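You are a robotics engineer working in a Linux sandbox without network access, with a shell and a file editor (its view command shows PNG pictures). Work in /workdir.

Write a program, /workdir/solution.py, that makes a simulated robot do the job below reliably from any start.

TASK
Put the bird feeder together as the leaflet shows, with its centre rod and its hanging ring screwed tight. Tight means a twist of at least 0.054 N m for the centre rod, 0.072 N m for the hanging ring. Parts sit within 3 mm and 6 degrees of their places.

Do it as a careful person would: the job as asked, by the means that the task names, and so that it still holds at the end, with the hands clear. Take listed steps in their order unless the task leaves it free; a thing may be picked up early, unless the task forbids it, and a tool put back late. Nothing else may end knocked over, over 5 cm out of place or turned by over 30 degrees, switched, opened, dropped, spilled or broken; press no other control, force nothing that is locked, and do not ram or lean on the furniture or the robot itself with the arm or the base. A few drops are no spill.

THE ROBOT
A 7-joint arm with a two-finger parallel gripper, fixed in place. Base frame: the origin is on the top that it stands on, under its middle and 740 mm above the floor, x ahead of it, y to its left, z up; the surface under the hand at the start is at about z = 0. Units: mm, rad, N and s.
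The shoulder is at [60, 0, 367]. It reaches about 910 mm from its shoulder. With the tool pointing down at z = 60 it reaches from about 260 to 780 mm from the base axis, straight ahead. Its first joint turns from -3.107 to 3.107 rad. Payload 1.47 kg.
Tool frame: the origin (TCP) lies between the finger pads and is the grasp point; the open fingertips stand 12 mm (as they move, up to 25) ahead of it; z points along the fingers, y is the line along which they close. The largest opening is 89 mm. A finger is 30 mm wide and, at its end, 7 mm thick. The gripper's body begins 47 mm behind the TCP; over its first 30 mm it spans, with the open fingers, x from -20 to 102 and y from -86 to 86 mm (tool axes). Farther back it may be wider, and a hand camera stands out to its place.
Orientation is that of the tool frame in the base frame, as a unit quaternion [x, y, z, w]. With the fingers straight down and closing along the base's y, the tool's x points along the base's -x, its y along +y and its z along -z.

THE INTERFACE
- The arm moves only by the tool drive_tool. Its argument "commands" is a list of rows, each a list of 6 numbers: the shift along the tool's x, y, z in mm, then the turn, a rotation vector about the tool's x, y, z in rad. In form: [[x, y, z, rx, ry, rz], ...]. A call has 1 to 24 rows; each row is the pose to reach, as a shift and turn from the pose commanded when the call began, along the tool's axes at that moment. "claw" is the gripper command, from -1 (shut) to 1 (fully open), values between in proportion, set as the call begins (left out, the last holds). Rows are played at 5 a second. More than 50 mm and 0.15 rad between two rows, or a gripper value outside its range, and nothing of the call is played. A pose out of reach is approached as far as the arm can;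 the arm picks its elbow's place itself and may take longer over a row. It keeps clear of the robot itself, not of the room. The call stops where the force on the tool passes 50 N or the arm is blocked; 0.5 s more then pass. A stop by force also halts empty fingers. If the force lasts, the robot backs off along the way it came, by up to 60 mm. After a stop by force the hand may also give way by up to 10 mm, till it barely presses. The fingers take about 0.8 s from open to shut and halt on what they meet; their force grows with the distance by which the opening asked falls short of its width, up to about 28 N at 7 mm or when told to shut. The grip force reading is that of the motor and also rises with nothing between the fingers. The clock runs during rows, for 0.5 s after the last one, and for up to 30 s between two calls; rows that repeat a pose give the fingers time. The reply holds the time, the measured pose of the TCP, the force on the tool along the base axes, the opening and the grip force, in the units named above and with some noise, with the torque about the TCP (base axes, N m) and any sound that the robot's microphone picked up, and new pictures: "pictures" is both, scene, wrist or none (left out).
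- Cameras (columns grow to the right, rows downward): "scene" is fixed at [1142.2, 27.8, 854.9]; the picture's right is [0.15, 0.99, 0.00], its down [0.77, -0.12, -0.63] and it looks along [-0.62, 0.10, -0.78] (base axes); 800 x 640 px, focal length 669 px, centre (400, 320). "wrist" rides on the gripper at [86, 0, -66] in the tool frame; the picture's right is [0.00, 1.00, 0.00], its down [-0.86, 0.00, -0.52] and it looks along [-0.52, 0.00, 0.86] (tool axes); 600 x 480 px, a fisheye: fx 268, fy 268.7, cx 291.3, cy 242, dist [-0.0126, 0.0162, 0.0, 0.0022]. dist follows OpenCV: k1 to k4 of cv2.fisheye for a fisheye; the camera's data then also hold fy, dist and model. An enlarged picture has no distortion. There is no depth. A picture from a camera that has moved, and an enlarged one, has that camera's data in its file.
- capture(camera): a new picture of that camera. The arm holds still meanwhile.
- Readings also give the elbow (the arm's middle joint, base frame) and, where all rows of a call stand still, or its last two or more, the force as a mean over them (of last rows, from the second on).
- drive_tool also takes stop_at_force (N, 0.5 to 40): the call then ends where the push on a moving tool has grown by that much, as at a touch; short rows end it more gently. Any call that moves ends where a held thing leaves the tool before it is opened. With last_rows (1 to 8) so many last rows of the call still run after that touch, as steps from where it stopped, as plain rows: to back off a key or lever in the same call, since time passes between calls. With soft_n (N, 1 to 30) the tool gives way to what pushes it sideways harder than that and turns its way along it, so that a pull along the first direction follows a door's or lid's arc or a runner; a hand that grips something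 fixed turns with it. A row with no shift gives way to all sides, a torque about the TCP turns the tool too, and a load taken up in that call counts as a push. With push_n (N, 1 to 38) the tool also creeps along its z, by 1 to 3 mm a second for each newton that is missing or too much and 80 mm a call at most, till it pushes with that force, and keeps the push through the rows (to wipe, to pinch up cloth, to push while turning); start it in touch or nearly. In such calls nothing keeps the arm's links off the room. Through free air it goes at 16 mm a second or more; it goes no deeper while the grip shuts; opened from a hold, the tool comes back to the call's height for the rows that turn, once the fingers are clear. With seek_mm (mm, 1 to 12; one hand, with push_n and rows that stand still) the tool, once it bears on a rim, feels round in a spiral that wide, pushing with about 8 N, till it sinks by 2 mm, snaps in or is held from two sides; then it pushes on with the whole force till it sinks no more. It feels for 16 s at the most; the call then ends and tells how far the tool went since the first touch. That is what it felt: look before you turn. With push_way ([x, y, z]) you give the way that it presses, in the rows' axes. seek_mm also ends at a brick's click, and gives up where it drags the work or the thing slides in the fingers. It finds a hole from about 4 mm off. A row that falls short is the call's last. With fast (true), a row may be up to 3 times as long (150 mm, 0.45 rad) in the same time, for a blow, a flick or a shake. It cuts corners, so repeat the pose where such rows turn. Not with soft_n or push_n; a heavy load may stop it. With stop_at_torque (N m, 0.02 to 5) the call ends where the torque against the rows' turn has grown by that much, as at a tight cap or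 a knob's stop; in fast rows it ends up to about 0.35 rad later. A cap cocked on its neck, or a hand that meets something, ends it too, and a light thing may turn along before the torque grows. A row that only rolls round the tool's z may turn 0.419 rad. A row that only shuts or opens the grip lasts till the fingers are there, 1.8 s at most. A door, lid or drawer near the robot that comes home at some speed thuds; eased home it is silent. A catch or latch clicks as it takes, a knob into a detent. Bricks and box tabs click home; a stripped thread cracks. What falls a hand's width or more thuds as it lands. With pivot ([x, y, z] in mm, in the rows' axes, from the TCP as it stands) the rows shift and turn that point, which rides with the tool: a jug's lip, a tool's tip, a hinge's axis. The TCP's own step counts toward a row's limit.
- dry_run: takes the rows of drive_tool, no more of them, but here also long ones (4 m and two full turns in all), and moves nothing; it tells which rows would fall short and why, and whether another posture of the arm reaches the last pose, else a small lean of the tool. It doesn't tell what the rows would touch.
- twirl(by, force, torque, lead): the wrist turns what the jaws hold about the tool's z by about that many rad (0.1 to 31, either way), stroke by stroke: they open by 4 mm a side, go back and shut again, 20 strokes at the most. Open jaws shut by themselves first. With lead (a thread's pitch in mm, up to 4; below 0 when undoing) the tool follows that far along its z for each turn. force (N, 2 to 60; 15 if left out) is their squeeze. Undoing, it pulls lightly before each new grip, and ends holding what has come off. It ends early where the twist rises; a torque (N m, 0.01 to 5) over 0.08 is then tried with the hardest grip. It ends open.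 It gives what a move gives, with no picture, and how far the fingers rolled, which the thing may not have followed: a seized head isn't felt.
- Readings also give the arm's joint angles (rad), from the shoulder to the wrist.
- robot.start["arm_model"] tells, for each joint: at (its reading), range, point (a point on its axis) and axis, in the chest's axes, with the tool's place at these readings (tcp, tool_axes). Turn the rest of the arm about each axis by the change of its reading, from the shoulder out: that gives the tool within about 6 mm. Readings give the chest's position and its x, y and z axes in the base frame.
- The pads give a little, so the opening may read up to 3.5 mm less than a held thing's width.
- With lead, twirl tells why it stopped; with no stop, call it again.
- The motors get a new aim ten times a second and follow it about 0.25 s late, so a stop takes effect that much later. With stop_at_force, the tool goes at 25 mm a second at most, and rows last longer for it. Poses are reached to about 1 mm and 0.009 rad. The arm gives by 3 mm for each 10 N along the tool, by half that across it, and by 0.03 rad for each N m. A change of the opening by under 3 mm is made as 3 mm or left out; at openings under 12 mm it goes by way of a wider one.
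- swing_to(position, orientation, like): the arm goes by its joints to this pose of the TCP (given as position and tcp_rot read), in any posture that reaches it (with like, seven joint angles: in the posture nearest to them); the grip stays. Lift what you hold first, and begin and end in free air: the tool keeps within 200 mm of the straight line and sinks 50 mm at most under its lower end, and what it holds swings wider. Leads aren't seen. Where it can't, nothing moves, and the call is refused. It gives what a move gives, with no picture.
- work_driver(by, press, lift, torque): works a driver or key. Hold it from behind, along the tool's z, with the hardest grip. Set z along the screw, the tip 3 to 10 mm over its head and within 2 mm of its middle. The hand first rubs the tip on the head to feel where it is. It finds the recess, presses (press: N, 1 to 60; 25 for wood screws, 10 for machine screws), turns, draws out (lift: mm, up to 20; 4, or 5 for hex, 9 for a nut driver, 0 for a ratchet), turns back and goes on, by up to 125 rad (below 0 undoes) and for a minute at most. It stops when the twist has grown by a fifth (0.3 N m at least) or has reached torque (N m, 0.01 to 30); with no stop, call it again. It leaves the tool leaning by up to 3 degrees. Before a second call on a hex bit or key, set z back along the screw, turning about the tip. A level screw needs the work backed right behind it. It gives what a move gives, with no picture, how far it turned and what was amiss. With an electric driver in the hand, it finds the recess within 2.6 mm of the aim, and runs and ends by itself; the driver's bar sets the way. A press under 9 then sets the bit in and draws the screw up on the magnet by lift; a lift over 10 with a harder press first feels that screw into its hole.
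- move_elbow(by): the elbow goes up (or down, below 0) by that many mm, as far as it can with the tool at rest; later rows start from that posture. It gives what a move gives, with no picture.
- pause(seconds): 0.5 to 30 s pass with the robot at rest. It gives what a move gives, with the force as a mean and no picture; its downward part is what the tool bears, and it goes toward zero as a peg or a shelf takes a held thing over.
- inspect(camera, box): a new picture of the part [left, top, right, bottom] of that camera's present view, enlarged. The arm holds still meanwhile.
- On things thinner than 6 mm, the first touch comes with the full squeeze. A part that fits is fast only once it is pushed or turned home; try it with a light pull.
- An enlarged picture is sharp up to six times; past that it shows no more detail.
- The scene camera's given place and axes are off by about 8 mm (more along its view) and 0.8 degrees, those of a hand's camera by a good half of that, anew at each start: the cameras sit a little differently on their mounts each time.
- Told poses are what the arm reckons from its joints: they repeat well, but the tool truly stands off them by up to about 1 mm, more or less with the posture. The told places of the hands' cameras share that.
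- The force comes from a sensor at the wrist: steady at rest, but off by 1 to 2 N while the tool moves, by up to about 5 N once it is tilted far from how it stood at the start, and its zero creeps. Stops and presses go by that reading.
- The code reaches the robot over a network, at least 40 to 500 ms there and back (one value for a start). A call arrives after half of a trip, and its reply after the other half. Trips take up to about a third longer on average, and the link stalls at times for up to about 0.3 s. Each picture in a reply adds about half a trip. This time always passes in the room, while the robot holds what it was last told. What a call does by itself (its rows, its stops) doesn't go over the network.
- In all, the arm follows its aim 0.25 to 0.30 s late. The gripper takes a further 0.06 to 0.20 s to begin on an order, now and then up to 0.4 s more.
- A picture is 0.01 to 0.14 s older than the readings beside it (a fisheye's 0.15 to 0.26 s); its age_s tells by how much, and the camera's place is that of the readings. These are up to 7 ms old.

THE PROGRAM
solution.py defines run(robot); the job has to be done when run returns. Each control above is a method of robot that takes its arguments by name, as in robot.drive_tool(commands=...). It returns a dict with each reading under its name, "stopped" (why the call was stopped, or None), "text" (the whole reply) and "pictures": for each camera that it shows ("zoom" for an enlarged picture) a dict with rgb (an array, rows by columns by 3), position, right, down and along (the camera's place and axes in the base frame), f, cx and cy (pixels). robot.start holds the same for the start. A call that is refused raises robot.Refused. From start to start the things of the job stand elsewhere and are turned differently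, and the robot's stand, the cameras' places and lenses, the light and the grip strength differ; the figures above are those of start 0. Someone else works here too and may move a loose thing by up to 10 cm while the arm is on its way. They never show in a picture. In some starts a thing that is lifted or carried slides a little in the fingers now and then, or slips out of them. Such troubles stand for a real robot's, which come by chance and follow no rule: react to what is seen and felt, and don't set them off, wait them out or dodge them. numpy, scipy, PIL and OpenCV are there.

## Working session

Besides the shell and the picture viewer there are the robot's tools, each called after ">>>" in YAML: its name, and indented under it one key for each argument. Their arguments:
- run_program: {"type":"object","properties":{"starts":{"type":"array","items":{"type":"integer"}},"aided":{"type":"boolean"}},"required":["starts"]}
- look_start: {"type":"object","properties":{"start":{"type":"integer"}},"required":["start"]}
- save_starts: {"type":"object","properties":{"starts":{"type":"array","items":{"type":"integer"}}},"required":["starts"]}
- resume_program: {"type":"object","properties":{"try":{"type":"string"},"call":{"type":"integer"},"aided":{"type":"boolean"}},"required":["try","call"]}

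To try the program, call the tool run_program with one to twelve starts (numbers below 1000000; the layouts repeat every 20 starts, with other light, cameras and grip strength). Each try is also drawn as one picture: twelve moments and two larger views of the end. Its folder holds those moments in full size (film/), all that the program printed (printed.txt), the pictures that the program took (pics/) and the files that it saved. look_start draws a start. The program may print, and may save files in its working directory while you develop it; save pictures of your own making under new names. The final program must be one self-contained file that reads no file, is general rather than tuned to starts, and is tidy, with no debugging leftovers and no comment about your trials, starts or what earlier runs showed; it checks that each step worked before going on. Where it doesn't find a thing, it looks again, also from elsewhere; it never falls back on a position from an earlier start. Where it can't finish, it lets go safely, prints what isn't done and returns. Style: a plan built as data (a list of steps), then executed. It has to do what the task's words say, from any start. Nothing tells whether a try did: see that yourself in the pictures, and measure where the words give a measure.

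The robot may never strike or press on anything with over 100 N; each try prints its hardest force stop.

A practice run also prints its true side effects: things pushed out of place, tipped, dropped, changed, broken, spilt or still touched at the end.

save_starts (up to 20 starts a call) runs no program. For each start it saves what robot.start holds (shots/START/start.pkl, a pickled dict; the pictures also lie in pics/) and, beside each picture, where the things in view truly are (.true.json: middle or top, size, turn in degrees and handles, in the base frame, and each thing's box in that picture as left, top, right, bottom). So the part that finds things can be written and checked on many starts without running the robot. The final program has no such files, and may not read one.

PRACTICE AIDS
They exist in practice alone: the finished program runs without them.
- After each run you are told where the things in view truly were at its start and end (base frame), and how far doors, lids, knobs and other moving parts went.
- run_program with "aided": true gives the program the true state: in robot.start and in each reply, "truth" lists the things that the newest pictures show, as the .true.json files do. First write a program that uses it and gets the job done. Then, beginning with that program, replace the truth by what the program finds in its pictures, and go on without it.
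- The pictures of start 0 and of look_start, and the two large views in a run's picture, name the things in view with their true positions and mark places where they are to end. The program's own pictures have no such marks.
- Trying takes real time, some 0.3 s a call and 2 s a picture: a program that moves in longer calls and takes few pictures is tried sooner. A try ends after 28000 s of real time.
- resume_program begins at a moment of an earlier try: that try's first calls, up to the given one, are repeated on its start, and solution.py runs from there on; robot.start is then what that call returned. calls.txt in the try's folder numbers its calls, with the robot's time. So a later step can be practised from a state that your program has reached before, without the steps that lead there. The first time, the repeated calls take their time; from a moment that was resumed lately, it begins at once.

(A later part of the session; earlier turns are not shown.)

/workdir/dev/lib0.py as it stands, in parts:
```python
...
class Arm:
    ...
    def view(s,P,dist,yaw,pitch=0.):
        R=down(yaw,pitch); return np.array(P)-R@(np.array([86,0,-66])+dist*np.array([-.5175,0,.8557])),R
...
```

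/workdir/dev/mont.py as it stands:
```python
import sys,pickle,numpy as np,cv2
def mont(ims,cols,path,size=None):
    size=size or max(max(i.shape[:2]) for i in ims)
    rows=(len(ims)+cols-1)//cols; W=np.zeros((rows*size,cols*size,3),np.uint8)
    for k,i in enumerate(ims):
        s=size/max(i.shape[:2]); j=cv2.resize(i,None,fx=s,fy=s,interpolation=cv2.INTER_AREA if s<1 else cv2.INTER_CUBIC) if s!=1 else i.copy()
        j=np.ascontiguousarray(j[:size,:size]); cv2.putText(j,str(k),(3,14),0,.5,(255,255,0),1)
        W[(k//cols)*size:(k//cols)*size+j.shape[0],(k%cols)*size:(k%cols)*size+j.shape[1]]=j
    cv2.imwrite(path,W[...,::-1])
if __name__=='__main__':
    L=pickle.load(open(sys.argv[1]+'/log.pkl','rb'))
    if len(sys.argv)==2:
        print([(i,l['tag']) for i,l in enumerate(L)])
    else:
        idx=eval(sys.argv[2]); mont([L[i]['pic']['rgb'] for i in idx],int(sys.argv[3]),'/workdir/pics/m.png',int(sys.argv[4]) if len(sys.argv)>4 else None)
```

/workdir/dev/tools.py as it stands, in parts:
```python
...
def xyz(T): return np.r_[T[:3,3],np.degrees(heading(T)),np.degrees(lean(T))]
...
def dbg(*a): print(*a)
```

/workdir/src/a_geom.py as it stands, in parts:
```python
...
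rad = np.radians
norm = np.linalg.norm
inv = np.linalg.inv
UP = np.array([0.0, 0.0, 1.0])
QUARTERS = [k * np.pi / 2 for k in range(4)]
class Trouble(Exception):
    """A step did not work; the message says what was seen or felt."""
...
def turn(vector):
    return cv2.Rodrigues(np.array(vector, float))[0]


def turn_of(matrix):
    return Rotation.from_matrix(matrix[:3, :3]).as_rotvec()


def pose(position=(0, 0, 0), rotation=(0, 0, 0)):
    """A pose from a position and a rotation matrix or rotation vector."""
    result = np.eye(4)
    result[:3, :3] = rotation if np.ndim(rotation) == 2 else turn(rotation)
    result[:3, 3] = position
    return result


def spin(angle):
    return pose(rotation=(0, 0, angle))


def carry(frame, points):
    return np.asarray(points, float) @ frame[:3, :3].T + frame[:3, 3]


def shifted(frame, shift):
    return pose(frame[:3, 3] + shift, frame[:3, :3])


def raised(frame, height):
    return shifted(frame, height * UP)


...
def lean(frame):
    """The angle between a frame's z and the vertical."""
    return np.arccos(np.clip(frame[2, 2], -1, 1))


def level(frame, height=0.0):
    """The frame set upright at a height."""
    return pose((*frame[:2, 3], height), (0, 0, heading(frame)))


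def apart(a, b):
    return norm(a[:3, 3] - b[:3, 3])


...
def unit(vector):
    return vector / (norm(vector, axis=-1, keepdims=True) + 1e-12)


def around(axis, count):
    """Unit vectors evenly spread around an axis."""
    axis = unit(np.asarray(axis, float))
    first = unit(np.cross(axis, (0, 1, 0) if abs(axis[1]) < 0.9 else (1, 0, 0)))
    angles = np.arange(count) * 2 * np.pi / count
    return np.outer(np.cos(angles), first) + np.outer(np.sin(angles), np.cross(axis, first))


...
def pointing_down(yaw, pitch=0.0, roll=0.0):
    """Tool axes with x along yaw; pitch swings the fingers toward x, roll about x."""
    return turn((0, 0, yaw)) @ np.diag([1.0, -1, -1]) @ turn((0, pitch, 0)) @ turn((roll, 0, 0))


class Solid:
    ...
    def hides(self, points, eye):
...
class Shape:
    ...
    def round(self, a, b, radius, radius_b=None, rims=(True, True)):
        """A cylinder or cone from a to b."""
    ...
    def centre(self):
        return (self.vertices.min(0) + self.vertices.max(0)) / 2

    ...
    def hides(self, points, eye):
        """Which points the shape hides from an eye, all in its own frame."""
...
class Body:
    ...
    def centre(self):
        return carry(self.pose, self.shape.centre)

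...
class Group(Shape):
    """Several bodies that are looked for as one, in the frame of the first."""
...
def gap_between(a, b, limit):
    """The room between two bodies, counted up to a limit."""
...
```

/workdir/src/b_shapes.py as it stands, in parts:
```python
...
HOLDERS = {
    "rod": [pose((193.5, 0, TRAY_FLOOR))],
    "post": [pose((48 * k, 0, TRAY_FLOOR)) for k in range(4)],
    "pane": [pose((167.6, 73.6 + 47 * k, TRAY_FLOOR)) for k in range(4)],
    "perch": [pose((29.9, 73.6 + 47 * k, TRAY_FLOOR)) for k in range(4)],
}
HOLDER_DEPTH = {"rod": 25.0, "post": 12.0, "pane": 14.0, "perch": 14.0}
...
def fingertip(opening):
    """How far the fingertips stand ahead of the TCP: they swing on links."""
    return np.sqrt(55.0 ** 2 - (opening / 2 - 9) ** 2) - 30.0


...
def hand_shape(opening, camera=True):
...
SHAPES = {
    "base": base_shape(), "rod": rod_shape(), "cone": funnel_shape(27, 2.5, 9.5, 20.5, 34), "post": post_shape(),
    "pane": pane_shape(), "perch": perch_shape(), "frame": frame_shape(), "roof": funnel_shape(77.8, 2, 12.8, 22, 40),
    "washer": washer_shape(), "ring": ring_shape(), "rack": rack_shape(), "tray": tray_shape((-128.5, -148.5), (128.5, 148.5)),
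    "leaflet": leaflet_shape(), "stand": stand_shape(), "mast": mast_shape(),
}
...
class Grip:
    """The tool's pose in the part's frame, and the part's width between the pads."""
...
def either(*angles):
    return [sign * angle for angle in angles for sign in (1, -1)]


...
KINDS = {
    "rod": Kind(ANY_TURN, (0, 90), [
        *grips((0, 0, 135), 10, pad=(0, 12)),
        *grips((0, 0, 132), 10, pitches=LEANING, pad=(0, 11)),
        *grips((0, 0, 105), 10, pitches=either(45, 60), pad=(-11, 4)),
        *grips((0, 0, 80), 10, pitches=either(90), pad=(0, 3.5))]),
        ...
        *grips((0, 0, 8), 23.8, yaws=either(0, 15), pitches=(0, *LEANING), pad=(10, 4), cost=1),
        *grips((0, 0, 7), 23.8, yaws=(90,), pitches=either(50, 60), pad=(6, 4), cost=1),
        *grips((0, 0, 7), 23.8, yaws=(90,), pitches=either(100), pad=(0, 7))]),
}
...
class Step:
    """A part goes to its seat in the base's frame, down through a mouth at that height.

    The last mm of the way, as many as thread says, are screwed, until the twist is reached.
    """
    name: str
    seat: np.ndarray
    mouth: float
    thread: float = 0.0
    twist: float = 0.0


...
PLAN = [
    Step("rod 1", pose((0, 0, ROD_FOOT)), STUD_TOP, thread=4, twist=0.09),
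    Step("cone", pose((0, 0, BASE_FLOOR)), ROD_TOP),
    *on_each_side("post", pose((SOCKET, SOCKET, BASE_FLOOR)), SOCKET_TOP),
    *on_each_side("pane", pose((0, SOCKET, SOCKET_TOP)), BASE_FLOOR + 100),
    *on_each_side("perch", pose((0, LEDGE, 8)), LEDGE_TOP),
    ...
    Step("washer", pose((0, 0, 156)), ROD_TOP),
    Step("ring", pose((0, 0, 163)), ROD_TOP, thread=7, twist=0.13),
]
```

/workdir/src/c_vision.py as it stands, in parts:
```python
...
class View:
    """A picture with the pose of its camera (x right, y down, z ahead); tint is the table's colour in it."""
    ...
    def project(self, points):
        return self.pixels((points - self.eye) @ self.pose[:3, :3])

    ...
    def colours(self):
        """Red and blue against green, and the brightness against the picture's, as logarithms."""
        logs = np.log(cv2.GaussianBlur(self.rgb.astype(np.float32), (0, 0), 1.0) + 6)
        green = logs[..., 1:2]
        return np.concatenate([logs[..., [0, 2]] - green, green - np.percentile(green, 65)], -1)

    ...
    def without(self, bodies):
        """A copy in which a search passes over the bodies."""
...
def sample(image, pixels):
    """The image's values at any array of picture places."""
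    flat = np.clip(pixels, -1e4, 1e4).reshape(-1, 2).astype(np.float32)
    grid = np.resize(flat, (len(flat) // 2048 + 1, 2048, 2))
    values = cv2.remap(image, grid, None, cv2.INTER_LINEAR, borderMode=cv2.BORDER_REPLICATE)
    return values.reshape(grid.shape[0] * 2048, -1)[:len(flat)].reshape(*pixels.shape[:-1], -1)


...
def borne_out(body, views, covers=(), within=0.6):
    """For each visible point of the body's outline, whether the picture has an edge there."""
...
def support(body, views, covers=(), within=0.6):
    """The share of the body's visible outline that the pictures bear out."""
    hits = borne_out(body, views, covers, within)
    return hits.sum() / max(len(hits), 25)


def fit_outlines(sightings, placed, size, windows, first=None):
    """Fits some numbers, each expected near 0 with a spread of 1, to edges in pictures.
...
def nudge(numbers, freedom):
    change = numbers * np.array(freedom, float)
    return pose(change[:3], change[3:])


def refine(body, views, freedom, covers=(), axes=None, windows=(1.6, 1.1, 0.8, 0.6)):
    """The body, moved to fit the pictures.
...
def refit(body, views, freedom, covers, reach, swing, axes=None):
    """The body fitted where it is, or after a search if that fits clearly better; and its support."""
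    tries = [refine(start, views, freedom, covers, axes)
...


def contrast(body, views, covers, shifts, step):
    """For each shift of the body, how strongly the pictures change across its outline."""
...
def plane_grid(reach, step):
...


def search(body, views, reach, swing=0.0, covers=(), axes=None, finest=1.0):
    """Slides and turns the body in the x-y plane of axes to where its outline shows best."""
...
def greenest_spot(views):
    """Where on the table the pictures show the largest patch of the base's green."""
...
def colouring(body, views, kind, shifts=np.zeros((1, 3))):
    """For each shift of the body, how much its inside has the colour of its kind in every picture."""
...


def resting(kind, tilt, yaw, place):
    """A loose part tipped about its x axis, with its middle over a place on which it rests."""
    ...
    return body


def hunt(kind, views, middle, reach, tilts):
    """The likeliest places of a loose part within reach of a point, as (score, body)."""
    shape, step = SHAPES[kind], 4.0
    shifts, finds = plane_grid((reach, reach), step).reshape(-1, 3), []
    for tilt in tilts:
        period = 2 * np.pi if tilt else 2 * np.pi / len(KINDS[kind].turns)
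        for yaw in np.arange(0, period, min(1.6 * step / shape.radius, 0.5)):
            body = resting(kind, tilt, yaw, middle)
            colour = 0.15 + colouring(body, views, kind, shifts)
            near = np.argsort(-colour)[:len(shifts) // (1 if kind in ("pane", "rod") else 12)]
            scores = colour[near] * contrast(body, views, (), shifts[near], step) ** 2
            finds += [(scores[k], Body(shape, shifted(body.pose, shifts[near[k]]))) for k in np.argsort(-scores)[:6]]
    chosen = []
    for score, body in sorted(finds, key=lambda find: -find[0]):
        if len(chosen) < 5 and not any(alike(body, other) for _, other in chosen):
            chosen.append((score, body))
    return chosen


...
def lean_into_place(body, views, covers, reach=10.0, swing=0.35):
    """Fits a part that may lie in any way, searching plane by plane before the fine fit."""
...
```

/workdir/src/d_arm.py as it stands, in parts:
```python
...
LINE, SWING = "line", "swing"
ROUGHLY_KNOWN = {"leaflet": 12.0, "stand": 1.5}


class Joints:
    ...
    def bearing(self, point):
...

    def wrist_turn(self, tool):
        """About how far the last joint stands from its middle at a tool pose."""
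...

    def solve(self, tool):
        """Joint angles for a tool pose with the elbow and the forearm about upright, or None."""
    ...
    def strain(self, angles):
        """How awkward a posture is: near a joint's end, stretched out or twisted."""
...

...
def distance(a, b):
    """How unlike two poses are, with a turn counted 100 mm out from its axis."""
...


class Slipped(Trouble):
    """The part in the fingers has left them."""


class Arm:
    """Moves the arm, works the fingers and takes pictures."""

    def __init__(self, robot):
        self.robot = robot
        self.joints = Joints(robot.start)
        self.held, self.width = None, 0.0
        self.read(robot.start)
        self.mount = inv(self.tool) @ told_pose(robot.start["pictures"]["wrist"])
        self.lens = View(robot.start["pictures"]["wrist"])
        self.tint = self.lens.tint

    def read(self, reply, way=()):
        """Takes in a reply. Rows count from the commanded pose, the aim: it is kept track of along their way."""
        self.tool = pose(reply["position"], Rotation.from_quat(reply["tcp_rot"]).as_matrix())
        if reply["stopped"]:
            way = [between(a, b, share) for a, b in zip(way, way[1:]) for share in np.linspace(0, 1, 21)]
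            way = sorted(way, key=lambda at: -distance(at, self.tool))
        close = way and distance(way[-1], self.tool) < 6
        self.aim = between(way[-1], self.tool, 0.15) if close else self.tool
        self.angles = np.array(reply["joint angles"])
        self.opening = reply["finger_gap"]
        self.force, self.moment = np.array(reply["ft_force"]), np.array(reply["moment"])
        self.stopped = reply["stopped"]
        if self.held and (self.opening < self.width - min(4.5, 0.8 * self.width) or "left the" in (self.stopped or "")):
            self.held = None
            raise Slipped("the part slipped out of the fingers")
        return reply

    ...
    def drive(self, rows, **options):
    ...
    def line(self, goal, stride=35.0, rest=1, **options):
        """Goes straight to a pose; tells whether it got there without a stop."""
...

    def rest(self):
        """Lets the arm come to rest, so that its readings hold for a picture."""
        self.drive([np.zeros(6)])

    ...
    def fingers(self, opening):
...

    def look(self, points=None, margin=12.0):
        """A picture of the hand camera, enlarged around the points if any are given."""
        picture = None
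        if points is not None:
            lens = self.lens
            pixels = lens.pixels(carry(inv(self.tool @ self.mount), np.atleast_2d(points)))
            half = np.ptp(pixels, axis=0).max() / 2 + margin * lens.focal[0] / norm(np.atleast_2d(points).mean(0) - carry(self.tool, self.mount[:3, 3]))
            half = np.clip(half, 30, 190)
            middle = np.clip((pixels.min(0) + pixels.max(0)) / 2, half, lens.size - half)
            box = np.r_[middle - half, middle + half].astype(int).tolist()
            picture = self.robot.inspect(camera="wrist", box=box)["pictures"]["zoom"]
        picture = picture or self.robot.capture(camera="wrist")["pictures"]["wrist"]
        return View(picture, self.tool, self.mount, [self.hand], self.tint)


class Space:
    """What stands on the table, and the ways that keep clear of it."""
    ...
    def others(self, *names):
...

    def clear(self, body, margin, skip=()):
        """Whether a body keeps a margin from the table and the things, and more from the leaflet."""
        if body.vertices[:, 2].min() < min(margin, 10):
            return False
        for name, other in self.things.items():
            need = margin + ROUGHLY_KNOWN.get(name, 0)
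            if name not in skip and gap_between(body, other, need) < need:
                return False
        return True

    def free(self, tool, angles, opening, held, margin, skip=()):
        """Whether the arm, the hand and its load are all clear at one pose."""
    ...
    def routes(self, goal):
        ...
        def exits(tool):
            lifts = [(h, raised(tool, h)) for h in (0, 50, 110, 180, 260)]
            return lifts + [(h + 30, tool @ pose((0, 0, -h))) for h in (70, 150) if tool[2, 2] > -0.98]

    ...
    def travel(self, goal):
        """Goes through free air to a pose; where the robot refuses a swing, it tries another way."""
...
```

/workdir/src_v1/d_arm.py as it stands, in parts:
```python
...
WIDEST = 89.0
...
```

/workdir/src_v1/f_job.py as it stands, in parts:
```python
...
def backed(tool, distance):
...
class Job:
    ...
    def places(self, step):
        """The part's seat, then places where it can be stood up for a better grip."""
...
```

```bash
cd /workdir; python3 - <<'E'
import re
p='src/d_arm.py'; s=open(p).read()
s=s.replace('''ROUGHLY_KNOWN = {"leaflet": 12.0, "stand": 1.5}
''','''ROUGHLY_KNOWN = {"leaflet": 12.0, "stand": 1.5}
GUIDES = ("base", "rack", "tray")
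''')
s=s.replace('''class Slipped(Trouble):
    """The part in the fingers has left them."""


class Arm:
    """Moves the arm, works the fingers and takes pictures."""
''','''def backed(tool, length):
    return tool @ pose((0, 0, -length))


class Arm:
    """Moves the arm, works the fingers and takes pictures. held is the part in the fingers, in the tool's frame."""
''')
s=s.replace('''        self.held, self.width = None, 0.0
''','''        self.held, self.last_held = None, None
''')
s=s.replace('''        if self.held and (self.opening < self.width - min(4.5, 0.8 * self.width) or "left the" in (self.stopped or "")):
            self.held = None
            raise Slipped("the part slipped out of the fingers")
''','''        if self.held and self.opening < 1.2:
            self.held, self.last_held = None, self.load.centre
            raise Trouble("the part slipped out of the fingers")
''')
s=s.replace('''    def rest(self):
''','''    def path(self, poses, **options):
        changes = [inv(self.aim) @ at for at in poses]
        self.drive([np.r_[change[:3, 3], turn_of(change)] for change in changes], **options)

    def roll(self, angle, position, stride, **options):
        """Turns the tool about its own z on the way to a position, and rests there."""
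        count = int(abs(angle) / stride) + 1
        shares = np.minimum(np.arange(1, count + 3) / count, 1)
        self.drive(np.outer(shares, np.r_[carry(inv(self.aim), position), 0, 0, angle]), **options)

    def rest(self):
''')
s=s.replace('''            lens = self.lens
            pixels = lens.pixels(carry(inv(self.tool @ self.mount), np.atleast_2d(points)))
            half = np.ptp(pixels, axis=0).max() / 2 + margin * lens.focal[0] / norm(np.atleast_2d(points).mean(0) - carry(self.tool, self.mount[:3, 3]))
            half = np.clip(half, 30, 190)
''','''            lens, local = self.lens, carry(inv(self.tool @ self.mount), points)
            pixels = lens.pixels(local)
            half = np.clip(np.ptp(pixels, axis=0).max() / 2 + margin * lens.focal[0] / norm(local.mean(0)), 30, 190)
''')
s=s.replace('''    def look(self, points=None, margin=12.0):
        """A picture of the hand camera, enlarged around the points if any are given."""
        picture = None
        if points is not None:
            lens, local = self.lens, carry(inv(self.tool @ self.mount), points)
            pixels = lens.pixels(local)
            half = np.clip(np.ptp(pixels, axis=0).max() / 2 + margin * lens.focal[0] / norm(local.mean(0)), 30, 190)
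            middle = np.clip((pixels.min(0) + pixels.max(0)) / 2, half, lens.size - half)
            box = np.r_[middle - half, middle + half].astype(int).tolist()
            picture = self.robot.inspect(camera="wrist", box=box)["pictures"]["zoom"]
        picture = picture or self.robot.capture(camera="wrist")["pictures"]["wrist"]
        return View(picture, self.tool, self.mount, [self.hand], self.tint)
''','''    def look(self, points, margin):
        """A picture of the hand camera, enlarged around some points."""
        lens, local = self.lens, carry(inv(self.tool @ self.mount), points)
        pixels = lens.pixels(local)
        half = np.clip(np.ptp(pixels, axis=0).max() / 2 + margin * lens.focal[0] / norm(local.mean(0)), 30, 190)
        middle = np.clip((pixels.min(0) + pixels.max(0)) / 2, half, lens.size - half)
        box = np.r_[middle - half, middle + half].astype(int).tolist()
        picture = self.robot.inspect(camera="wrist", box=box)["pictures"]["zoom"]
        return View(picture, self.tool, self.mount, [self.hand], self.tint)
''')
s=s.replace('''    def clear(self, body, margin, skip=()):
''','''    def bearer(self, point):
        """The name of the base or the tray that lies under a point, if any."""
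        low = (point * (1, 1, 0) + 2 * UP)[None]
        return next((name for name in GUIDES if self.things[name].distance(low)[0] < 0), None)

    def floor_at(self, point):
        bearer = self.bearer(point)
        return SHAPES[bearer].floor if bearer else 0.0

    def move(self, guide, place):
        """Notes a new place of the base or a tray, and so of all that stands on it."""
        change = level(place) @ inv(self.things[guide].pose)
        for body in [body for body in self.others("stand", "mast", "leaflet") if self.bearer(body.centre) == guide]:
            body.pose = change @ body.pose

    def clear(self, body, margin, skip=()):
''')
s=s.replace("(h + 30, tool @ pose((0, 0, -h)))","(h + 30, backed(tool, h))")
open(p,'w').write(s)
E
cat > src/e_sight.py <<'E'

# ---------------------------------------------------------------- finding the things

# Where to look first for the things around the feeder base: in its frame, and how far around.
AROUND_BASE = {"rack": ((220, -90, 0), 90), "tray": ((-260, -20, 0), 90), "leaflet": ((0, 200, 0), 130)}

# How far a fit may be expected to shift and turn a thing.
FLAT = (3, 3, 0.2, 0.001, 0.001, 0.03)
SLIGHT = (1.5, 1.5, 0.5, 0.001, 0.001, 0.012)
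SEATED = (0.6, 0.6, 0.6, 0.008, 0.008, 0.015)
IN_PADS = (1.5, 1.5, 0.25, 0.012, 0.012, 0.03)


def kind_of(name):
    return name.split()[0]


class Sight:
    """Looks for the things and keeps their places up to date. feeder names the parts that are in place."""

    def __init__(self, arm, space):
        self.arm, self.space, self.things = arm, space, space.things
        self.feeder = ["base"]

    def viewpoint(self, point, distance, side, pitch, earlier):
        """A free tool pose from which the hand camera faces a point, apart from earlier views."""
        joints, eye, ahead = self.arm.joints, self.arm.mount[:3, 3], self.arm.mount[:3, 2]
        options = itertools.product(np.arange(-2.0, 2.01, 0.25), (-0.3, 0, 0.25, 0.5, 0.75, 1.0), (1.0, 1.3, 1.7))
        screens = [self.things[name] for name in ("leaflet", "stand")]
        for turned, tilt, scale in sorted(options, key=lambda o: abs(o[0] - side) + 1.5 * abs(o[1] - pitch) + 2 * o[2]):
            axes = pointing_down(joints.bearing(point) + turned, tilt)
            tool = pose(point - axes @ (eye + scale * distance * ahead), axes)
            if any(unit(point - view.eye) @ axes @ ahead > np.cos(0.42) for view in earlier):
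                continue
            angles = joints.solve(tool)
            if (angles is not None and joints.strain(angles) < 0.25
                    and not any(body.hides(point[None], carry(tool, eye))[0] for body in screens)
                    and self.space.free(tool, angles, WIDEST, self.arm.held, 25)):
                return tool
        raise Trouble("no viewpoint is in reach")

    def views(self, points, distance, margin, sides=(1.0, -1.0), pitch=0.25):
        """Pictures of some points from several sides."""
        views, middle = [], (points.min(0) + points.max(0)) / 2
        for side in sides if self.arm.angles[6] * sides[0] < 0 else sides[::-1]:
            self.space.travel(self.viewpoint(middle, distance, side, pitch, views))
            self.arm.rest()
            views.append(self.arm.look(points, margin))
        return views

    def covers(self, *names):
        """All that may hide the named things."""
        return self.space.others(*names) + ([self.arm.load] if self.arm.held else [])

    def shows(self, name, body, views):
        """How well the pictures bear out a part's outline and colour, from 0 to 1."""
        colour = colouring(body, views, kind_of(name))[0]
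        return support(body, views, self.covers(name)) * min(0.4 + 2 * colour, 1)

    # The first look round

    def sketch(self):
        """Places the base, the trays and the leaflet roughly, from the fixed camera."""
        arm, shoulder = self.arm, pose(self.arm.joints.points[0])
        arm.line(raised(arm.tool, max(420 - arm.tool[2, 3], 0)))
        for swing in (0, 0.5, -1.0):
            if swing:
                self.space.travel(shoulder @ spin(swing) @ inv(shoulder) @ arm.tool)
            views = [View(arm.robot.capture(camera="scene")["pictures"]["scene"], covers=[arm.hand])]
            base = search(Body(SHAPES["base"], pose(greenest_spot(views))), views, 25, np.pi / 4, finest=2)
            guesses = [{name: search(Body(SHAPES[name], base.pose @ spin(side) @ pose(place)), views, reach, 0.25, finest=3)
                        for name, (place, reach) in AROUND_BASE.items()} for side in QUARTERS]
            found = max(guesses, key=lambda guess: sum(support(body, views, within=2) for body in guess.values()))
            if min(support(body, views, within=2) for body in (base, found["rack"], found["tray"])) > 0.5:
                self.things.update(found, base=base)
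                for kind, holders in HOLDERS.items():
                    for number, holder in enumerate(holders, 1):
                        self.things[f"{kind} {number}"] = Body(SHAPES[kind], found["rack"].pose @ holder)
                return views[0]
        raise Trouble("the feeder base and the trays were not found")

    def calibrate(self):
        """Finds how the hand camera really sits, from pictures of the base all around."""
        base, mount, views, apparent = self.things["base"], self.arm.mount, [], []
        way = -1 if self.arm.angles[6] > 0 else 1
        for side, pitch, reach in ((1.9, 0, 45), (0.7, 0.5, 20), (-0.5, 0, 20), (-1.9, 0, 20)):
            views += self.views(base.vertices, 230, reach, [way * side], pitch)
            base = refine(search(base, views[-1:], reach, 0.08), views[-1:], (5, 5, 5, 0.01, 0.01, 0.03), windows=(3, 2, 1))
            if support(base, views[-1:]) < 0.4:
                raise Trouble("the feeder base is not where it was seen")
            apparent.append(base.pose)
            base = Body(base.shape, level(base.pose))

        def unpack(numbers):
            return mount @ nudge(numbers[:6], (6,) * 3 + (0.01,) * 3), base.pose @ nudge(numbers[6:], (9, 9, 0.15, 0, 0, 0.03))

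        def placed(numbers):
            camera, place = unpack(numbers)
            return [view.pose @ inv(view.tool @ camera) @ place for view in views]

        numbers = fit_outlines([(base.shape, view, ()) for view in views], placed, 12, (1.0, 1.5, 1.0, 0.8), apparent)
        dbg("calibrated", np.array([support(Body(base.shape, at), [view], within=0.9) for at, view in zip(placed(numbers), views)]), xyz(unpack(numbers)[1]))
        if min(support(Body(base.shape, at), [view], within=0.9) for at, view in zip(placed(numbers), views)) < 0.4:
            raise Trouble("the pictures of the feeder base do not agree")
        self.arm.mount, place = unpack(numbers)
        table = sample(views[1].colours(), views[1].project(base.centre + 108 * around(UP, 60)))
        self.arm.tint = np.median(table, 0) * (1, 1, 0)
        shift = (place - self.things["base"].pose)[:3, 3] * (1, 1, 0)
        for body in self.space.others("stand", "mast", "base"):
            body.pose = shifted(body.pose, shift)
        self.things["base"].pose = level(place)

    def align(self, view):
        """Corrects the fixed camera's pose by the known things, then places the leaflet with it."""
        known = [self.things[name] for name in GUIDES]
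        seen = [search(body, [view], 45, 0.06, finest=2).pose for body in known]
        axes = view.pose

        def placed(numbers):
            return [axes @ nudge(numbers, (8, 8, 12, 0.014, 0.014, 0.014)) @ inv(axes) @ body.pose for body in known]

        numbers = fit_outlines([(body.shape, view, ()) for body in known], placed, 6, (3, 3, 2), seen)
        view.pose = known[0].pose @ inv(placed(numbers)[0]) @ axes
        self.things["leaflet"] = search(self.things["leaflet"], [view], 35, 0.08, finest=2)

    def survey(self):
        """Finds the base, the trays, the leaflet and the parts."""
        scene = self.sketch()
        self.calibrate()
        for tray in ("rack", "tray"):
            views = self.relocate(tray, 30)
            names = [step.name for step in PLAN[::-1] if (kind_of(step.name) in HOLDERS) == (tray == "rack")]
            lost = [name for name in names if name not in self.things or self.near(name, self.things[name].pose, views)[0] < 0.58]
            dbg("survey", tray, xyz(self.things[tray].pose), "lost", lost)
            for name in lost:
                self.things.pop(name, None)
            for name in lost:
                self.spot(name, views, self.things[tray].centre, 230)
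        self.align(scene)

    # The base and the trays

    def members(self, guide):
        return self.feeder if guide == "base" else [guide]

    def whole(self, guide):
        """The feeder as far as it is built, or a tray, as one body."""
        return Body(Group([self.things[name] for name in self.members(guide)]), self.things[guide].pose)

    def follow(self, guide, views):
        """The pose in which the feeder or a tray appears in pictures, or None if it is not about where it was."""
        body, covers = self.whole(guide), self.covers(*self.members(guide))
        if len(borne_out(body, views, covers)) < 30:
            return body.pose
        seen, shown = refit(body, views, SLIGHT, covers, 6, 0.05)
        dbg("follow", guide, "%.2f" % shown, (xyz(seen.pose) - xyz(body.pose))[:4])
        if shown < 0.42:
            return None
        self.space.move(guide, seen.pose)
        return seen.pose

    def relocate(self, guide, reach=110.0):
        """Looks for the feeder or a tray from two sides; returns the pictures."""
        for reach in (reach, 130):
            body = self.whole(guide)
            views = self.views(body.vertices, 370, max(reach, 60))
            seen = refine(search(body, views, reach, reach / 300), views, FLAT)
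            dbg("relocate", guide, "%.2f" % support(seen, views, within=1.2), xyz(seen.pose))
            if support(seen, views, within=1.2) > 0.5:
                self.space.move(guide, seen.pose)
                return views
        raise Trouble(f"the {guide} was not found")

    # The parts

    def near(self, name, place, views):
        """How well a part shows very near a pose, and the part as it is seen there."""
        body = refine(Body(SHAPES[kind_of(name)], place), views, SEATED, self.covers(name))
        return self.shows(name, body, views), body

    def above(self, name, place, views, reach):
        """The same for a part that may not have sunk all the way down to the pose."""
        lifts = np.outer(np.arange(2, reach), UP)
        scores = contrast(Body(SHAPES[kind_of(name)], place), views, self.covers(name), lifts, 1.0)
        down, up = (self.near(name, at, views) for at in (place, shifted(place, lifts[scores.argmax()])))
        dbg("above", name, "%.2f" % down[0], (down[1].pose - place)[:3, 3], "%.2f" % up[0], (up[1].pose - place)[2, 3].round(1))
        return up if up[0] > down[0] + 0.12 else down

    def fit_loose(self, name, body, views, reach):
        """How well a loose part shows, and the part: standing on the floor under it, or else leaning."""
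        covers = self.covers(name)
        leaning = lean_into_place(body, views, covers, reach)
        best = self.shows(name, leaning, views) - 0.08, leaning
        if lean(body.pose) < 0.3:
            standing = Body(body.shape, level(body.pose, self.space.floor_at(body.centre)))
            standing = refine(search(standing, views, reach, 0.25, covers), views, FLAT, covers)
            standing.pose = level(standing.pose, self.space.floor_at(standing.centre))
            best = max(best, (self.shows(name, standing, views), standing), key=lambda find: find[0])
        return self.shows(name, best[1], views), best[1]

    def spot(self, name, views, middle, reach, finds=()):
        """Searches pictures for a part whose place isn't known; tells whether it was found."""
        kind, bare = kind_of(name), [view.without(self.covers(name)) for view in views]
        best = max([(0, None), *finds], key=lambda find: find[0])
        for tilt in KINDS[kind].tilts:
            if best[0] < (0.62 if tilt and kind not in HOLDERS else 0.8):
                for _, body in hunt(kind, bare, middle * (1, 1, 0) + 3 * UP, reach, rad(tilt))[:3]:
                    if best[0] < 0.8:
                        best = max(best, self.fit_loose(name, body, bare, 9), key=lambda find: find[0])
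        dbg("spot", name, "%.2f" % best[0], best[1] and xyz(best[1].pose))
        if best[0] > 0.5:
            self.things[name] = best[1]
        return best[0] > 0.5

    def find(self, step, place):
        """Looks for a part around a place, then all over the work: in its seat, in a holder or loose."""
        name, kind = step.name, kind_of(step.name)
        middles = sorted((self.things[guide].centre for guide in GUIDES), key=lambda middle: norm(middle - place))
        for middle in (place, *middles):
            middle = middle * (1, 1, 0) + 20 * UP
            views = self.views(middle + 180 * around(UP, 8), 370, 20)
            for guide in GUIDES:
                if norm(self.things[guide].centre - middle) < 220 and self.follow(guide, views) is None:
                    self.relocate(guide)
            seat = self.things["base"].pose @ step.seat
            turns = np.arange(0, np.pi, 0.2) if kind == "ring" else [0]
            finds = [self.above(name, seat @ spin(angle), views, step.mouth - seat[2, 3]) for angle in turns]
            finds += [self.near(name, self.things["rack"].pose @ holder, views) for holder in HOLDERS.get(kind, ())
                      if self.space.clear(Body(SHAPES[kind], self.things["rack"].pose @ holder), 1, ["rack"])]
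            if self.spot(name, views, middle, 210, [find for find in finds if find[0] > 0.58]):
                return
        raise Trouble("the part was not found")

    def keep(self, name, shown, body, complaint):
        """Notes a part's place if it shows well enough there, and else forgets it."""
        if shown < 0.42:
            self.arm.last_held = self.things.pop(name).centre
            raise Trouble(complaint)
        self.things[name] = body

    def study(self, name):
        """Measures a part that lies or leans, from two sides and close by."""
        body = self.things[name]
        shown, seen = self.fit_loose(name, body, self.views(body.vertices, 220, 25), 7)
        dbg("study", name, "%.2f" % shown, xyz(seen.pose), (seen.centre - body.centre))
        self.keep(name, shown, seen, "the part is not where it was seen")

    def confirm(self, name):
        """Measures a part from where the hand hovers over it."""
        body = self.things[name]
        views = [self.arm.look(body.vertices, 14)]
        seen, _ = refit(body, views, FLAT, self.covers(name), 5, 0.06)
        dbg("confirm", name, "%.2f" % self.shows(name, seen, views), (xyz(seen.pose) - xyz(body.pose))[:4])
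        self.keep(name, self.shows(name, seen, views), seen, "the part is not where it was seen")

    def check(self, name, guide, seat, reach):
        """Looks whether a part that was let go stands at a pose in the guide's frame, or above it."""
        views = [self.arm.look(self.things[name].vertices, 20), self.arm.look(self.whole(guide).vertices, 10)]
        frame = self.follow(guide, views)
        if frame is None:
            views = self.relocate(guide)
            frame = self.things[guide].pose
        shown, seen = self.above(name, frame @ seat, views, reach)
        seen.pose = self.things[guide].pose @ inv(frame) @ seen.pose
        self.keep(name, shown, seen, "the part does not show in its place")

    def measure_load(self, views):
        """Measures how the part sits in the fingers; tells whether it shows there."""
        load, covers = self.arm.load, self.space.others()
        pads = self.arm.tool @ pose((0, 0, fingertip(self.arm.opening) - 6), (np.pi / 2, 0, 0))
        seen, shown = refit(load, views, IN_PADS, covers, 10, 0.2, pads)
        if shown < 0.45:
            seen, shown = refit(load, views, IN_PADS, covers, 25, 1.0, pads)
        dbg("load %.2f" % shown, (inv(pads) @ seen.pose @ inv(load.pose) @ pads)[:3, 3], np.degrees(turn_of(inv(pads) @ seen.pose @ inv(load.pose) @ pads)))
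        if shown > 0.35:
            self.arm.held = Body(load.shape, inv(self.arm.tool) @ seen.pose)
        return shown > 0.35

    def review(self):
        """Looks at the finished feeder from three sides; names the parts that do not show in their places."""
        views = self.views(self.whole("base").vertices, 330, 15, (1.7, 0.0, -1.7), 0.5)
        if self.follow("base", views) is None:
            return list(self.feeder)
        hits = {name: borne_out(self.things[name], views, self.covers(name), 1.5) for name in self.feeder}
        dbg("review", {name: (len(hit), round(hit.mean(), 2) if len(hit) else 0) for name, hit in hits.items()})
        return [name for name, hit in hits.items() if len(hit) > 30 and hit.mean() < 0.3]
E
python3 - <<'E'
p='/workdir/src/c_vision.py'; s=open(p).read()
old=s[s.index('def hunt('):s.index('    chosen = []')]
new='''def hunt(kind, views, middle, reach, tilt):
    """The likeliest places of a loose part within reach of a point, as (score, body)."""
    shape, step = SHAPES[kind], 4.0
    shifts, finds = plane_grid((reach, reach), step).reshape(-1, 3), []
    period = 2 * np.pi if tilt else 2 * np.pi / len(KINDS[kind].turns)
    for yaw in np.arange(0, period, min(1.6 * step / shape.radius, 0.5)):
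        body = resting(kind, tilt, yaw, middle)
        colour = 0.15 + colouring(body, views, kind, shifts)
        near = np.argsort(-colour)[:len(shifts) // (1 if kind in ("pane", "rod") else 12)]
        scores = colour[near] * contrast(body, views, (), shifts[near], step) ** 2
        finds += [(scores[k], Body(shape, shifted(body.pose, shifts[near[k]]))) for k in np.argsort(-scores)[:6]]
'''
open(p,'w').write(s.replace(old,new))
E
cat > dev/t10.py <<'E'
from tools import *
for kind,K in KINDS.items():
    bad=[(k,round(np.degrees(lean(g.tool@pose(rotation=(np.pi,0,0))))),round(gap_between(Body(hand_shape(round(g.width+2)),g.tool),Body(SHAPES[kind],np.eye(4)),.5),1)) for k,g in enumerate(K.grips) if gap_between(Body(hand_shape(round(g.width+2)),g.tool),Body(SHAPES[kind],np.eye(4)),.5)<.5]
    print(kind,len(K.grips),bad)
E
cd dev; timeout 200 python3 t10.py
```

```text
rod 17 []
cone 17 []
post 19 []
pane 18 []
perch 45 [(8, 20, np.float64(-0.3)), (9, 20, np.float64(-0.3)), (10, 25, np.float64(-0.9)), (11, 25, np.float64(-0.9)), (12, 30, np.float64(-1.5)), (13, 30, np.float64(-1.5)), (15, 20, np.float64(-0.3)), (16, 20, np.float64(-0.3)), (17, 25, np.float64(-0.9)), (18, 25, np.float64(-0.9)), (19, 30, np.float64(-1.5)), (20, 30, np.float64(-1.5)), (22, 33, np.float64(-1.0)), (23, 33, np.float64(-1.0)), (24, 36, np.float64(-2.0)), (25, 36, np.float64(-2.0)), (26, 39, np.float64(-3.1)), (27, 39, np.float64(-3.1)), (29, 33, np.float64(-1.0)), (30, 33, np.float64(-1.0)), (31, 36, np.float64(-2.0)), (32, 36, np.float64(-2.0)), (33, 39, np.float64(-3.1)), (34, 39, np.float64(-3.1))]
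frame 66 []
roof 11 []
washer 11 []
ring 61 [(55, 50, np.float64(-2.6)), (56, 50, np.float64(-2.6)), (57, 60, np.float64(-2.6)), (58, 60, np.float64(-2.6)), (59, 100, np.float64(-1.1)), (60, 100, np.float64(-1.1))]
```

```bash
cd /workdir; python3 - <<'E'
p='src/a_geom.py'; s=open(p).read()
s=s.replace('''    """Tool axes with x along yaw; pitch swings the fingers toward x, roll about x."""
    return turn((0, 0, yaw)) @ np.diag([1.0, -1, -1]) @ turn((0, pitch, 0)) @ turn((roll, 0, 0))''','''    """Tool axes with x along yaw; roll swings the fingers about that line, pitch toward it."""
    return turn((0, 0, yaw)) @ np.diag([1.0, -1, -1]) @ turn((roll, 0, 0)) @ turn((0, pitch, 0))''')
open(p,'w').write(s)
p='src/b_shapes.py'; s=open(p).read()
s=s.replace('''        *grips((0, 0, 7), 23.8, yaws=(90,), pitches=either(50, 60), pad=(6, 4), cost=1),
        *grips((0, 0, 7), 23.8, yaws=(90,), pitches=either(100), pad=(0, 7))]),''','''        *grips((0, 0, 28), 31.8, yaws=(90,), pitches=either(52, 60), pad=(-11.5, 3.5), cost=1),
        *grips((0, 0, 28), 31.8, yaws=(90,), pitches=either(100), pad=(0, 3.5))]),''')
s=s.replace('''    The last mm of the way, as many as thread says, are screwed, until the twist is reached.
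''','''    The last mm of the way, as many as thread says, are screwed; twist is the least that counts as tight.
''')
s=s.replace("thread=4, twist=0.09","thread=4, twist=0.054").replace("thread=7, twist=0.13","thread=7, twist=0.072")
open(p,'w').write(s)
E
cat > src/f_planner.py <<'E'

# ---------------------------------------------------------------- choosing grips and places

HOVER = 62.0
WRIST_LIMIT = 2.5


@dataclass(eq=False)
class Place:
    """Where a part may be: a pose in the frame of its guide, if any, entered from a height above it."""
    guide: str
    seat: np.ndarray
    entry: float
    final: bool = False


@dataclass
class Move:
    """A way to move a part: its grip, its pose at the start, and its pose at the place in the guide's frame."""
    grip: Grip
    start: np.ndarray
    place: Place
    seat: np.ndarray


class Planner:
    """Chooses grips that are in reach and clear of everything, both where a part is and where it goes."""

    def __init__(self, space):
        self.space, self.joints, self.things = space, space.joints, space.things
        self.failed = []

    def frame(self, place):
        return self.things[place.guide].pose if place.guide else np.eye(4)

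    def effort(self, name, part, grip, lift):
        """The cost of having the hand on a part at a pose, of lifting it, and of leaving it."""
        tool, wide = part @ grip.tool, grip.opening
        if tool[2, 2] > -0.45 or abs(self.joints.wrist_turn(tool)) > WRIST_LIMIT:
            return np.inf
        checks = [(tool, wide, 0.7), (raised(tool, lift), grip.width, 3), (backed(tool, HOVER), wide, 5), (tool, grip.width, 0.7)]
        checks += [(raised(tool, h), grip.width, 2) for h in np.arange(12, lift, 20)]
        checks += [(backed(tool, d), wide, 2) for d in (15, 35)]
        if not all(self.space.clear(Body(hand_shape(round(opening)), at), margin, [name]) for at, opening, margin in checks):
            return np.inf
        postures = [self.joints.solve(at) for at, _, _ in checks[:3]]
        if any(angles is None or not self.space.links_clear(angles, 5) for angles in postures) or np.ptp(postures, axis=0).max() > 0.9:
            return np.inf
        hand = Body(hand_shape(round(wide)), tool)
        room = min(gap_between(hand, other, 6) for other in self.space.others(name, *GUIDES))
        distrust = sum(distance(tool, other) < 20 for other in self.failed)
        return 3 * max(map(self.joints.strain, postures)) + 0.15 * (6 - room) + 2 * distrust

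    def cheapest(self, name, part, grip, lift):
        """The best of the turns that leave the part the same: its cost, and the part's pose so turned."""
        options = [part @ spin(angle) for angle in KINDS[kind_of(name)].turns]
        costs = [0.1 * self.joints.wrist_turn(option @ grip.tool) ** 2 for option in options]
        best = np.inf, part
        for k in np.argsort(costs):
            if costs[k] < best[0] - 0.05:
                best = min(best, (costs[k] + self.effort(name, options[k], grip, lift), options[k]), key=lambda b: b[0])
        return best

    def lift(self, name):
        """How far a part has to rise to be free of what it stands in."""
        body = self.things[name]
        return next((h for h in range(15, 190, 10) if self.space.clear(Body(body.shape, raised(body.pose, h)), 7, [name])), 25)

    def spots(self, name, tilt, yaws):
        """Free places on the table or on a tray, in easy reach, where a part can rest at a tilt."""
        corners = np.array([self.things[guide].centre[:2] for guide in ("rack", "tray")])
        corners = np.r_[corners, carry(self.things["leaflet"].pose, [(-200, 0, 0), (200, 0, 0)])[:, :2]]
        sides = ConvexHull(corners).equations
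        points = (plane_grid((500, 500), 35) + self.things["base"].centre * (1, 1, 0)).reshape(-1, 3)
        points = [point for point in points if (sides @ (*point[:2], 1)).max() < 40 and self.space.bearer(point) != "base"]
        spots = []
        for point in sorted(points, key=lambda point: abs(norm((point - self.joints.points[0])[:2]) - 450)):
            if len(spots) < 4 * len(yaws) and all(norm(point - spot.seat[:3, 3]) > 80 for spot in spots):
                bodies = [resting(kind_of(name), tilt, yaw, point + self.space.floor_at(point) * UP) for yaw in yaws]
                if all(self.space.clear(Body(body.shape, raised(body.pose, 6)), 5.5, [name])
                       and self.space.clear(Body(body.shape, raised(body.pose, 30)), 28, [name, *GUIDES]) for body in bodies):
                    spots += [Place(None, body.pose, 2) for body in bodies]
        return spots

    def places(self, step, tier):
        """Where a part may go: first its seat, then places to stand it for a new grip, then places to lay it."""
        name, kind = step.name, kind_of(step.name)
        entry, tilts = step.mouth - step.seat[2, 3], rad(KINDS[kind].tilts)
        if tier == 0:
            return [Place("base", raised(step.seat, step.thread), entry - step.thread, final=True)]
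        if tier == 2:
            return self.spots(name, tilts[1], np.arange(8) * np.pi / 4) if len(tilts) > 1 else []
        if kind not in HOLDERS:
            return self.spots(name, 0, np.arange(0, KINDS[kind].turns[1], np.pi / 4))
        holders = [Place("rack", holder, HOLDER_DEPTH[kind]) for holder in HOLDERS[kind]
                   if self.space.clear(Body(SHAPES[kind], self.things["rack"].pose @ holder), 2, [name, "rack"])]
        if kind == "perch":
            return [Place(place.guide, raised(place.seat, 6), place.entry - 6) for place in self.places(step, 0) + holders]
        return holders

    def choose(self, step, in_hand=None, direct=True):
        """The first move of the shortest chain that takes a part to its seat, or None.

        in_hand is the grip if the part is held already. Unless direct, the seat is not the first stop.
        """
        name, grips = step.name, sorted(KINDS[kind_of(step.name)].grips, key=lambda grip: grip.cost)
        places = functools.cache(functools.partial(self.places, step))

        @functools.cache
        def hold(place, grip):
            return self.cheapest(name, self.frame(place) @ place.seat, grip, place.entry + 20) if place else (0, None)

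        def link(origin, place, usable):
            best = np.inf, None
            for grip in usable:
                if grip.cost < best[0] and grip.cost + hold(origin, grip)[0] < best[0]:
                    (taking, start), (leaving, seat) = hold(origin, grip), hold(place, grip)
                    if grip.cost + taking + leaving < best[0]:
                        best = grip.cost + taking + leaving, Move(grip, start, place, inv(self.frame(place)) @ seat)
            return best[1]

        def onward(origin, tiers, usable):
            for tier in tiers:
                for place in places(tier):
                    move = link(origin, place, usable)
                    if move and (tier == 0 or onward(place, range(tier), grips)):
                        return move
            return None

        if in_hand:
            return onward(None, range(not direct, 3), [in_hand])
        return onward(Place(None, self.things[name].pose, self.lift(name) - 20), range(3), grips)
E
rm src/f_job.py
cat > src/g_job.py <<'E'

# ---------------------------------------------------------------- the job

ATTEMPTS = 24
TOUCH = 8.0
PITCH = 1.0

# Where a part that has landed on a rim is tried next.
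POKES = [np.eye(4), spin(0.014), spin(-0.014),
         *(pose(way) for way in 0.9 * around(UP, 4)), *(pose(way) for way in 1.8 * around(UP, 8))]

# A thread is turned to an ample multiple of its least twist; if the fingers slip before, the lesser one will do.
AMPLE, ENOUGH = 1.75, 1.2


class Job:
    def __init__(self, robot):
        self.arm = Arm(robot)
        self.space = Space(self.arm)
        self.things = self.space.things
        self.sight = Sight(self.arm, self.space)
        self.planner = Planner(self.space)
        self.move, self.misses, self.tight = None, 0, set()

    def withdraw(self):
        """Draws the hand, and what it holds, out from among the things."""
        arm = self.arm
        for _ in range(8):
            bodies = [Body(hand_shape(round(arm.opening)), arm.tool)] + ([arm.load] if arm.held else [])
            if all(self.space.clear(body, 4) for body in bodies):
                return
            arm.line(raised(arm.tool, 25) if arm.held else backed(arm.tool, 25), 5, stop_at_force=15)

    # Taking and letting go

    def hover(self, name, part, grip):
        """Goes to where the open fingers point at a part; part is its pose, turned to suit the grip."""
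        self.things[name].pose = part
        if abs(self.arm.opening - grip.opening) > 3:
            self.arm.fingers(grip.opening)
        self.space.travel(backed(part @ grip.tool, HOVER))
        self.arm.rest()

    def reach(self, name, grip):
        arm, tool = self.arm, self.things[name].pose @ grip.tool
        arm.line(backed(tool, 40), rest=0)
        if not arm.line(tool, 4, stop_at_force=7) and apart(arm.tool, tool) > 2.5:
            self.back_off(grip, "the fingers met something on their way")

    def clamp(self, grip):
        self.arm.fingers(0)
        dbg("gap", self.arm.opening, self.arm.force)
        if not -min(3.8, 0.6 * grip.width) < self.arm.opening - grip.width < 2.5:
            self.back_off(grip, "the fingers did not close on the part")

    def back_off(self, grip, complaint=None):
        """Opens the fingers and draws them back; with a complaint, that grip is trusted less from now on."""
        arm, tool = self.arm, self.arm.tool
        if arm.opening < grip.opening - 3:
            arm.fingers(grip.opening)
        arm.line(backed(tool, 25), 8, rest=0)
        arm.line(backed(tool, HOVER), rest=3)
        if complaint:
            self.planner.failed.append(tool)
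            raise Trouble(complaint)

    def pick(self, step):
        """Takes the part, or else a spare one of its kind, and lifts it clear."""
        arm, name, things = self.arm, step.name, self.things
        if lean(things[name].pose) > 0.06:
            self.sight.study(name)
        self.move = move = self.planner.choose(step)
        if move is None:
            spares = [other for other in things if kind_of(other) == kind_of(name) and other not in self.sight.feeder]
            things.update(zip(spares, np.roll([things[other] for other in spares], 1)))
            raise Trouble("no grip is in reach")
        dbg("plan", name, "final" if move.place.final else move.place.guide, "grip", KINDS[kind_of(name)].grips.index(move.grip), xyz(move.start @ move.grip.tool)[:4])
        self.hover(name, move.start, move.grip)
        self.sight.confirm(name)
        if apart(things[name].pose, move.start) > 5:
            return
        lift = self.planner.lift(name)
        self.reach(name, move.grip)
        self.clamp(move.grip)
        arm.held = Body(things[name].shape, inv(arm.tool) @ things.pop(name).pose)
        arm.held.pose[1, 3] = inv(move.grip.tool)[1, 3]
        if not arm.line(raised(arm.tool, lift), 5, stop_at_force=14):
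            raise Trouble("the part catches on something")

    # Putting

    def aim(self, step):
        """Brings the part over its place and measures both; returns the pose that it is to end in."""
        arm = self.arm
        for _ in range(4):
            place, seat = self.move.place, self.move.seat
            goal = self.planner.frame(place) @ seat
            tool = goal @ inv(arm.held.pose)
            self.space.travel(raised(tool, place.entry + 20))
            arm.rest()
            views = [arm.look(np.r_[arm.load.vertices, raised(goal, place.entry)[:3, 3] + 30 * around(UP, 6)], 10)]
            if not self.sight.measure_load(views):
                raise Trouble("the part does not show in the fingers")
            if place.guide:
                views.append(arm.look(self.sight.whole(place.guide).vertices, 10))
                frame = self.sight.follow(place.guide, views)
                if frame is None:
                    self.sight.relocate(place.guide)
                    self.replan(step)
                    continue
                goal = frame @ seat
            if distance(goal @ inv(arm.held.pose), tool) < 8:
                return goal
            self.replan(step)
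        raise Trouble("the part and its place do not keep still")

    def replan(self, step, direct=True):
        """Plans anew for the part as it now sits in the fingers."""
        move = self.planner.choose(step, Grip(inv(self.arm.held.pose), self.move.grip.width), direct)
        dbg("replan", move and (move.place.final, move.place.guide))
        if move is None:
            raise Trouble("no place is in reach with this grip")
        self.move = move

    def lower(self, goal, entry):
        """Lowers the part until it bears. Where it lands on a rim, it is lifted off and tried a little aside."""
        arm, height, pokes = self.arm, entry + 3, list(POKES)
        while pokes:
            tried = goal @ pokes.pop(0)
            tool = tried @ inv(arm.held.pose)
            arm.line(raised(tool, height), 6)
            touched = not arm.line(raised(tool, -8), 1.5, rest=0, stop_at_force=TOUCH)
            before, height = height, (arm.load.pose - goal)[2, 3]
            dbg("lower", (arm.load.pose - goal)[:3, 3], arm.force)
            if not touched or height < -5:
                raise Trouble("nothing bears the part in its place")
            if height < 2.3:
                return
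            if height < before - 7 and len(pokes) < len(POKES) - 1:
                goal, pokes = tried, POKES[1:]
            height += 2.5
        raise Trouble("the part does not go in")

    def start_thread(self, name):
        """Gives a part on its thread a first turn, as far as the grip allows."""
        arm, grip = self.arm, Grip(inv(self.arm.held.pose), self.move.grip.width)
        start = arm.aim @ arm.held.pose
        poses = [raised(start @ spin(-angle), -0.5 - PITCH * angle / (2 * np.pi)) for angle in np.arange(0, 1.5, 0.1)]
        poses = list(itertools.takewhile(lambda part: self.planner.effort(name, part, grip, 0) < 4, poses))
        dbg("start thread", len(poses))
        if poses:
            arm.path([part @ grip.tool for part in poses], stop_at_force=12)

    def put(self, step):
        """Sets the part in its place, lets go and looks at it. After repeated misses it is set aside for a new grip."""
        arm, name = self.arm, step.name
        self.misses += 1
        if self.misses == 4:
            self.replan(step, direct=False)
        if self.misses > 6:
            return self.set_down()
        goal = self.aim(step)
        place = self.move.place
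        if place.guide and not place.final and kind_of(name) == "perch":
            self.dip(goal, place.entry)
        else:
            self.lower(goal, place.entry)
        if place.final and step.thread:
            self.start_thread(name)
        self.things[name], arm.held, self.misses = arm.load, None, 0
        self.back_off(self.move.grip)
        if place.guide:
            seat = level(inv(self.things[place.guide].pose) @ self.things[name].pose) if step.thread else self.move.seat
            self.sight.check(name, place.guide, pose(place.seat[:3, 3], seat[:3, :3]), place.entry + 4)
        else:
            self.sight.study(name)
E
echo
```

```text
(no output)
```

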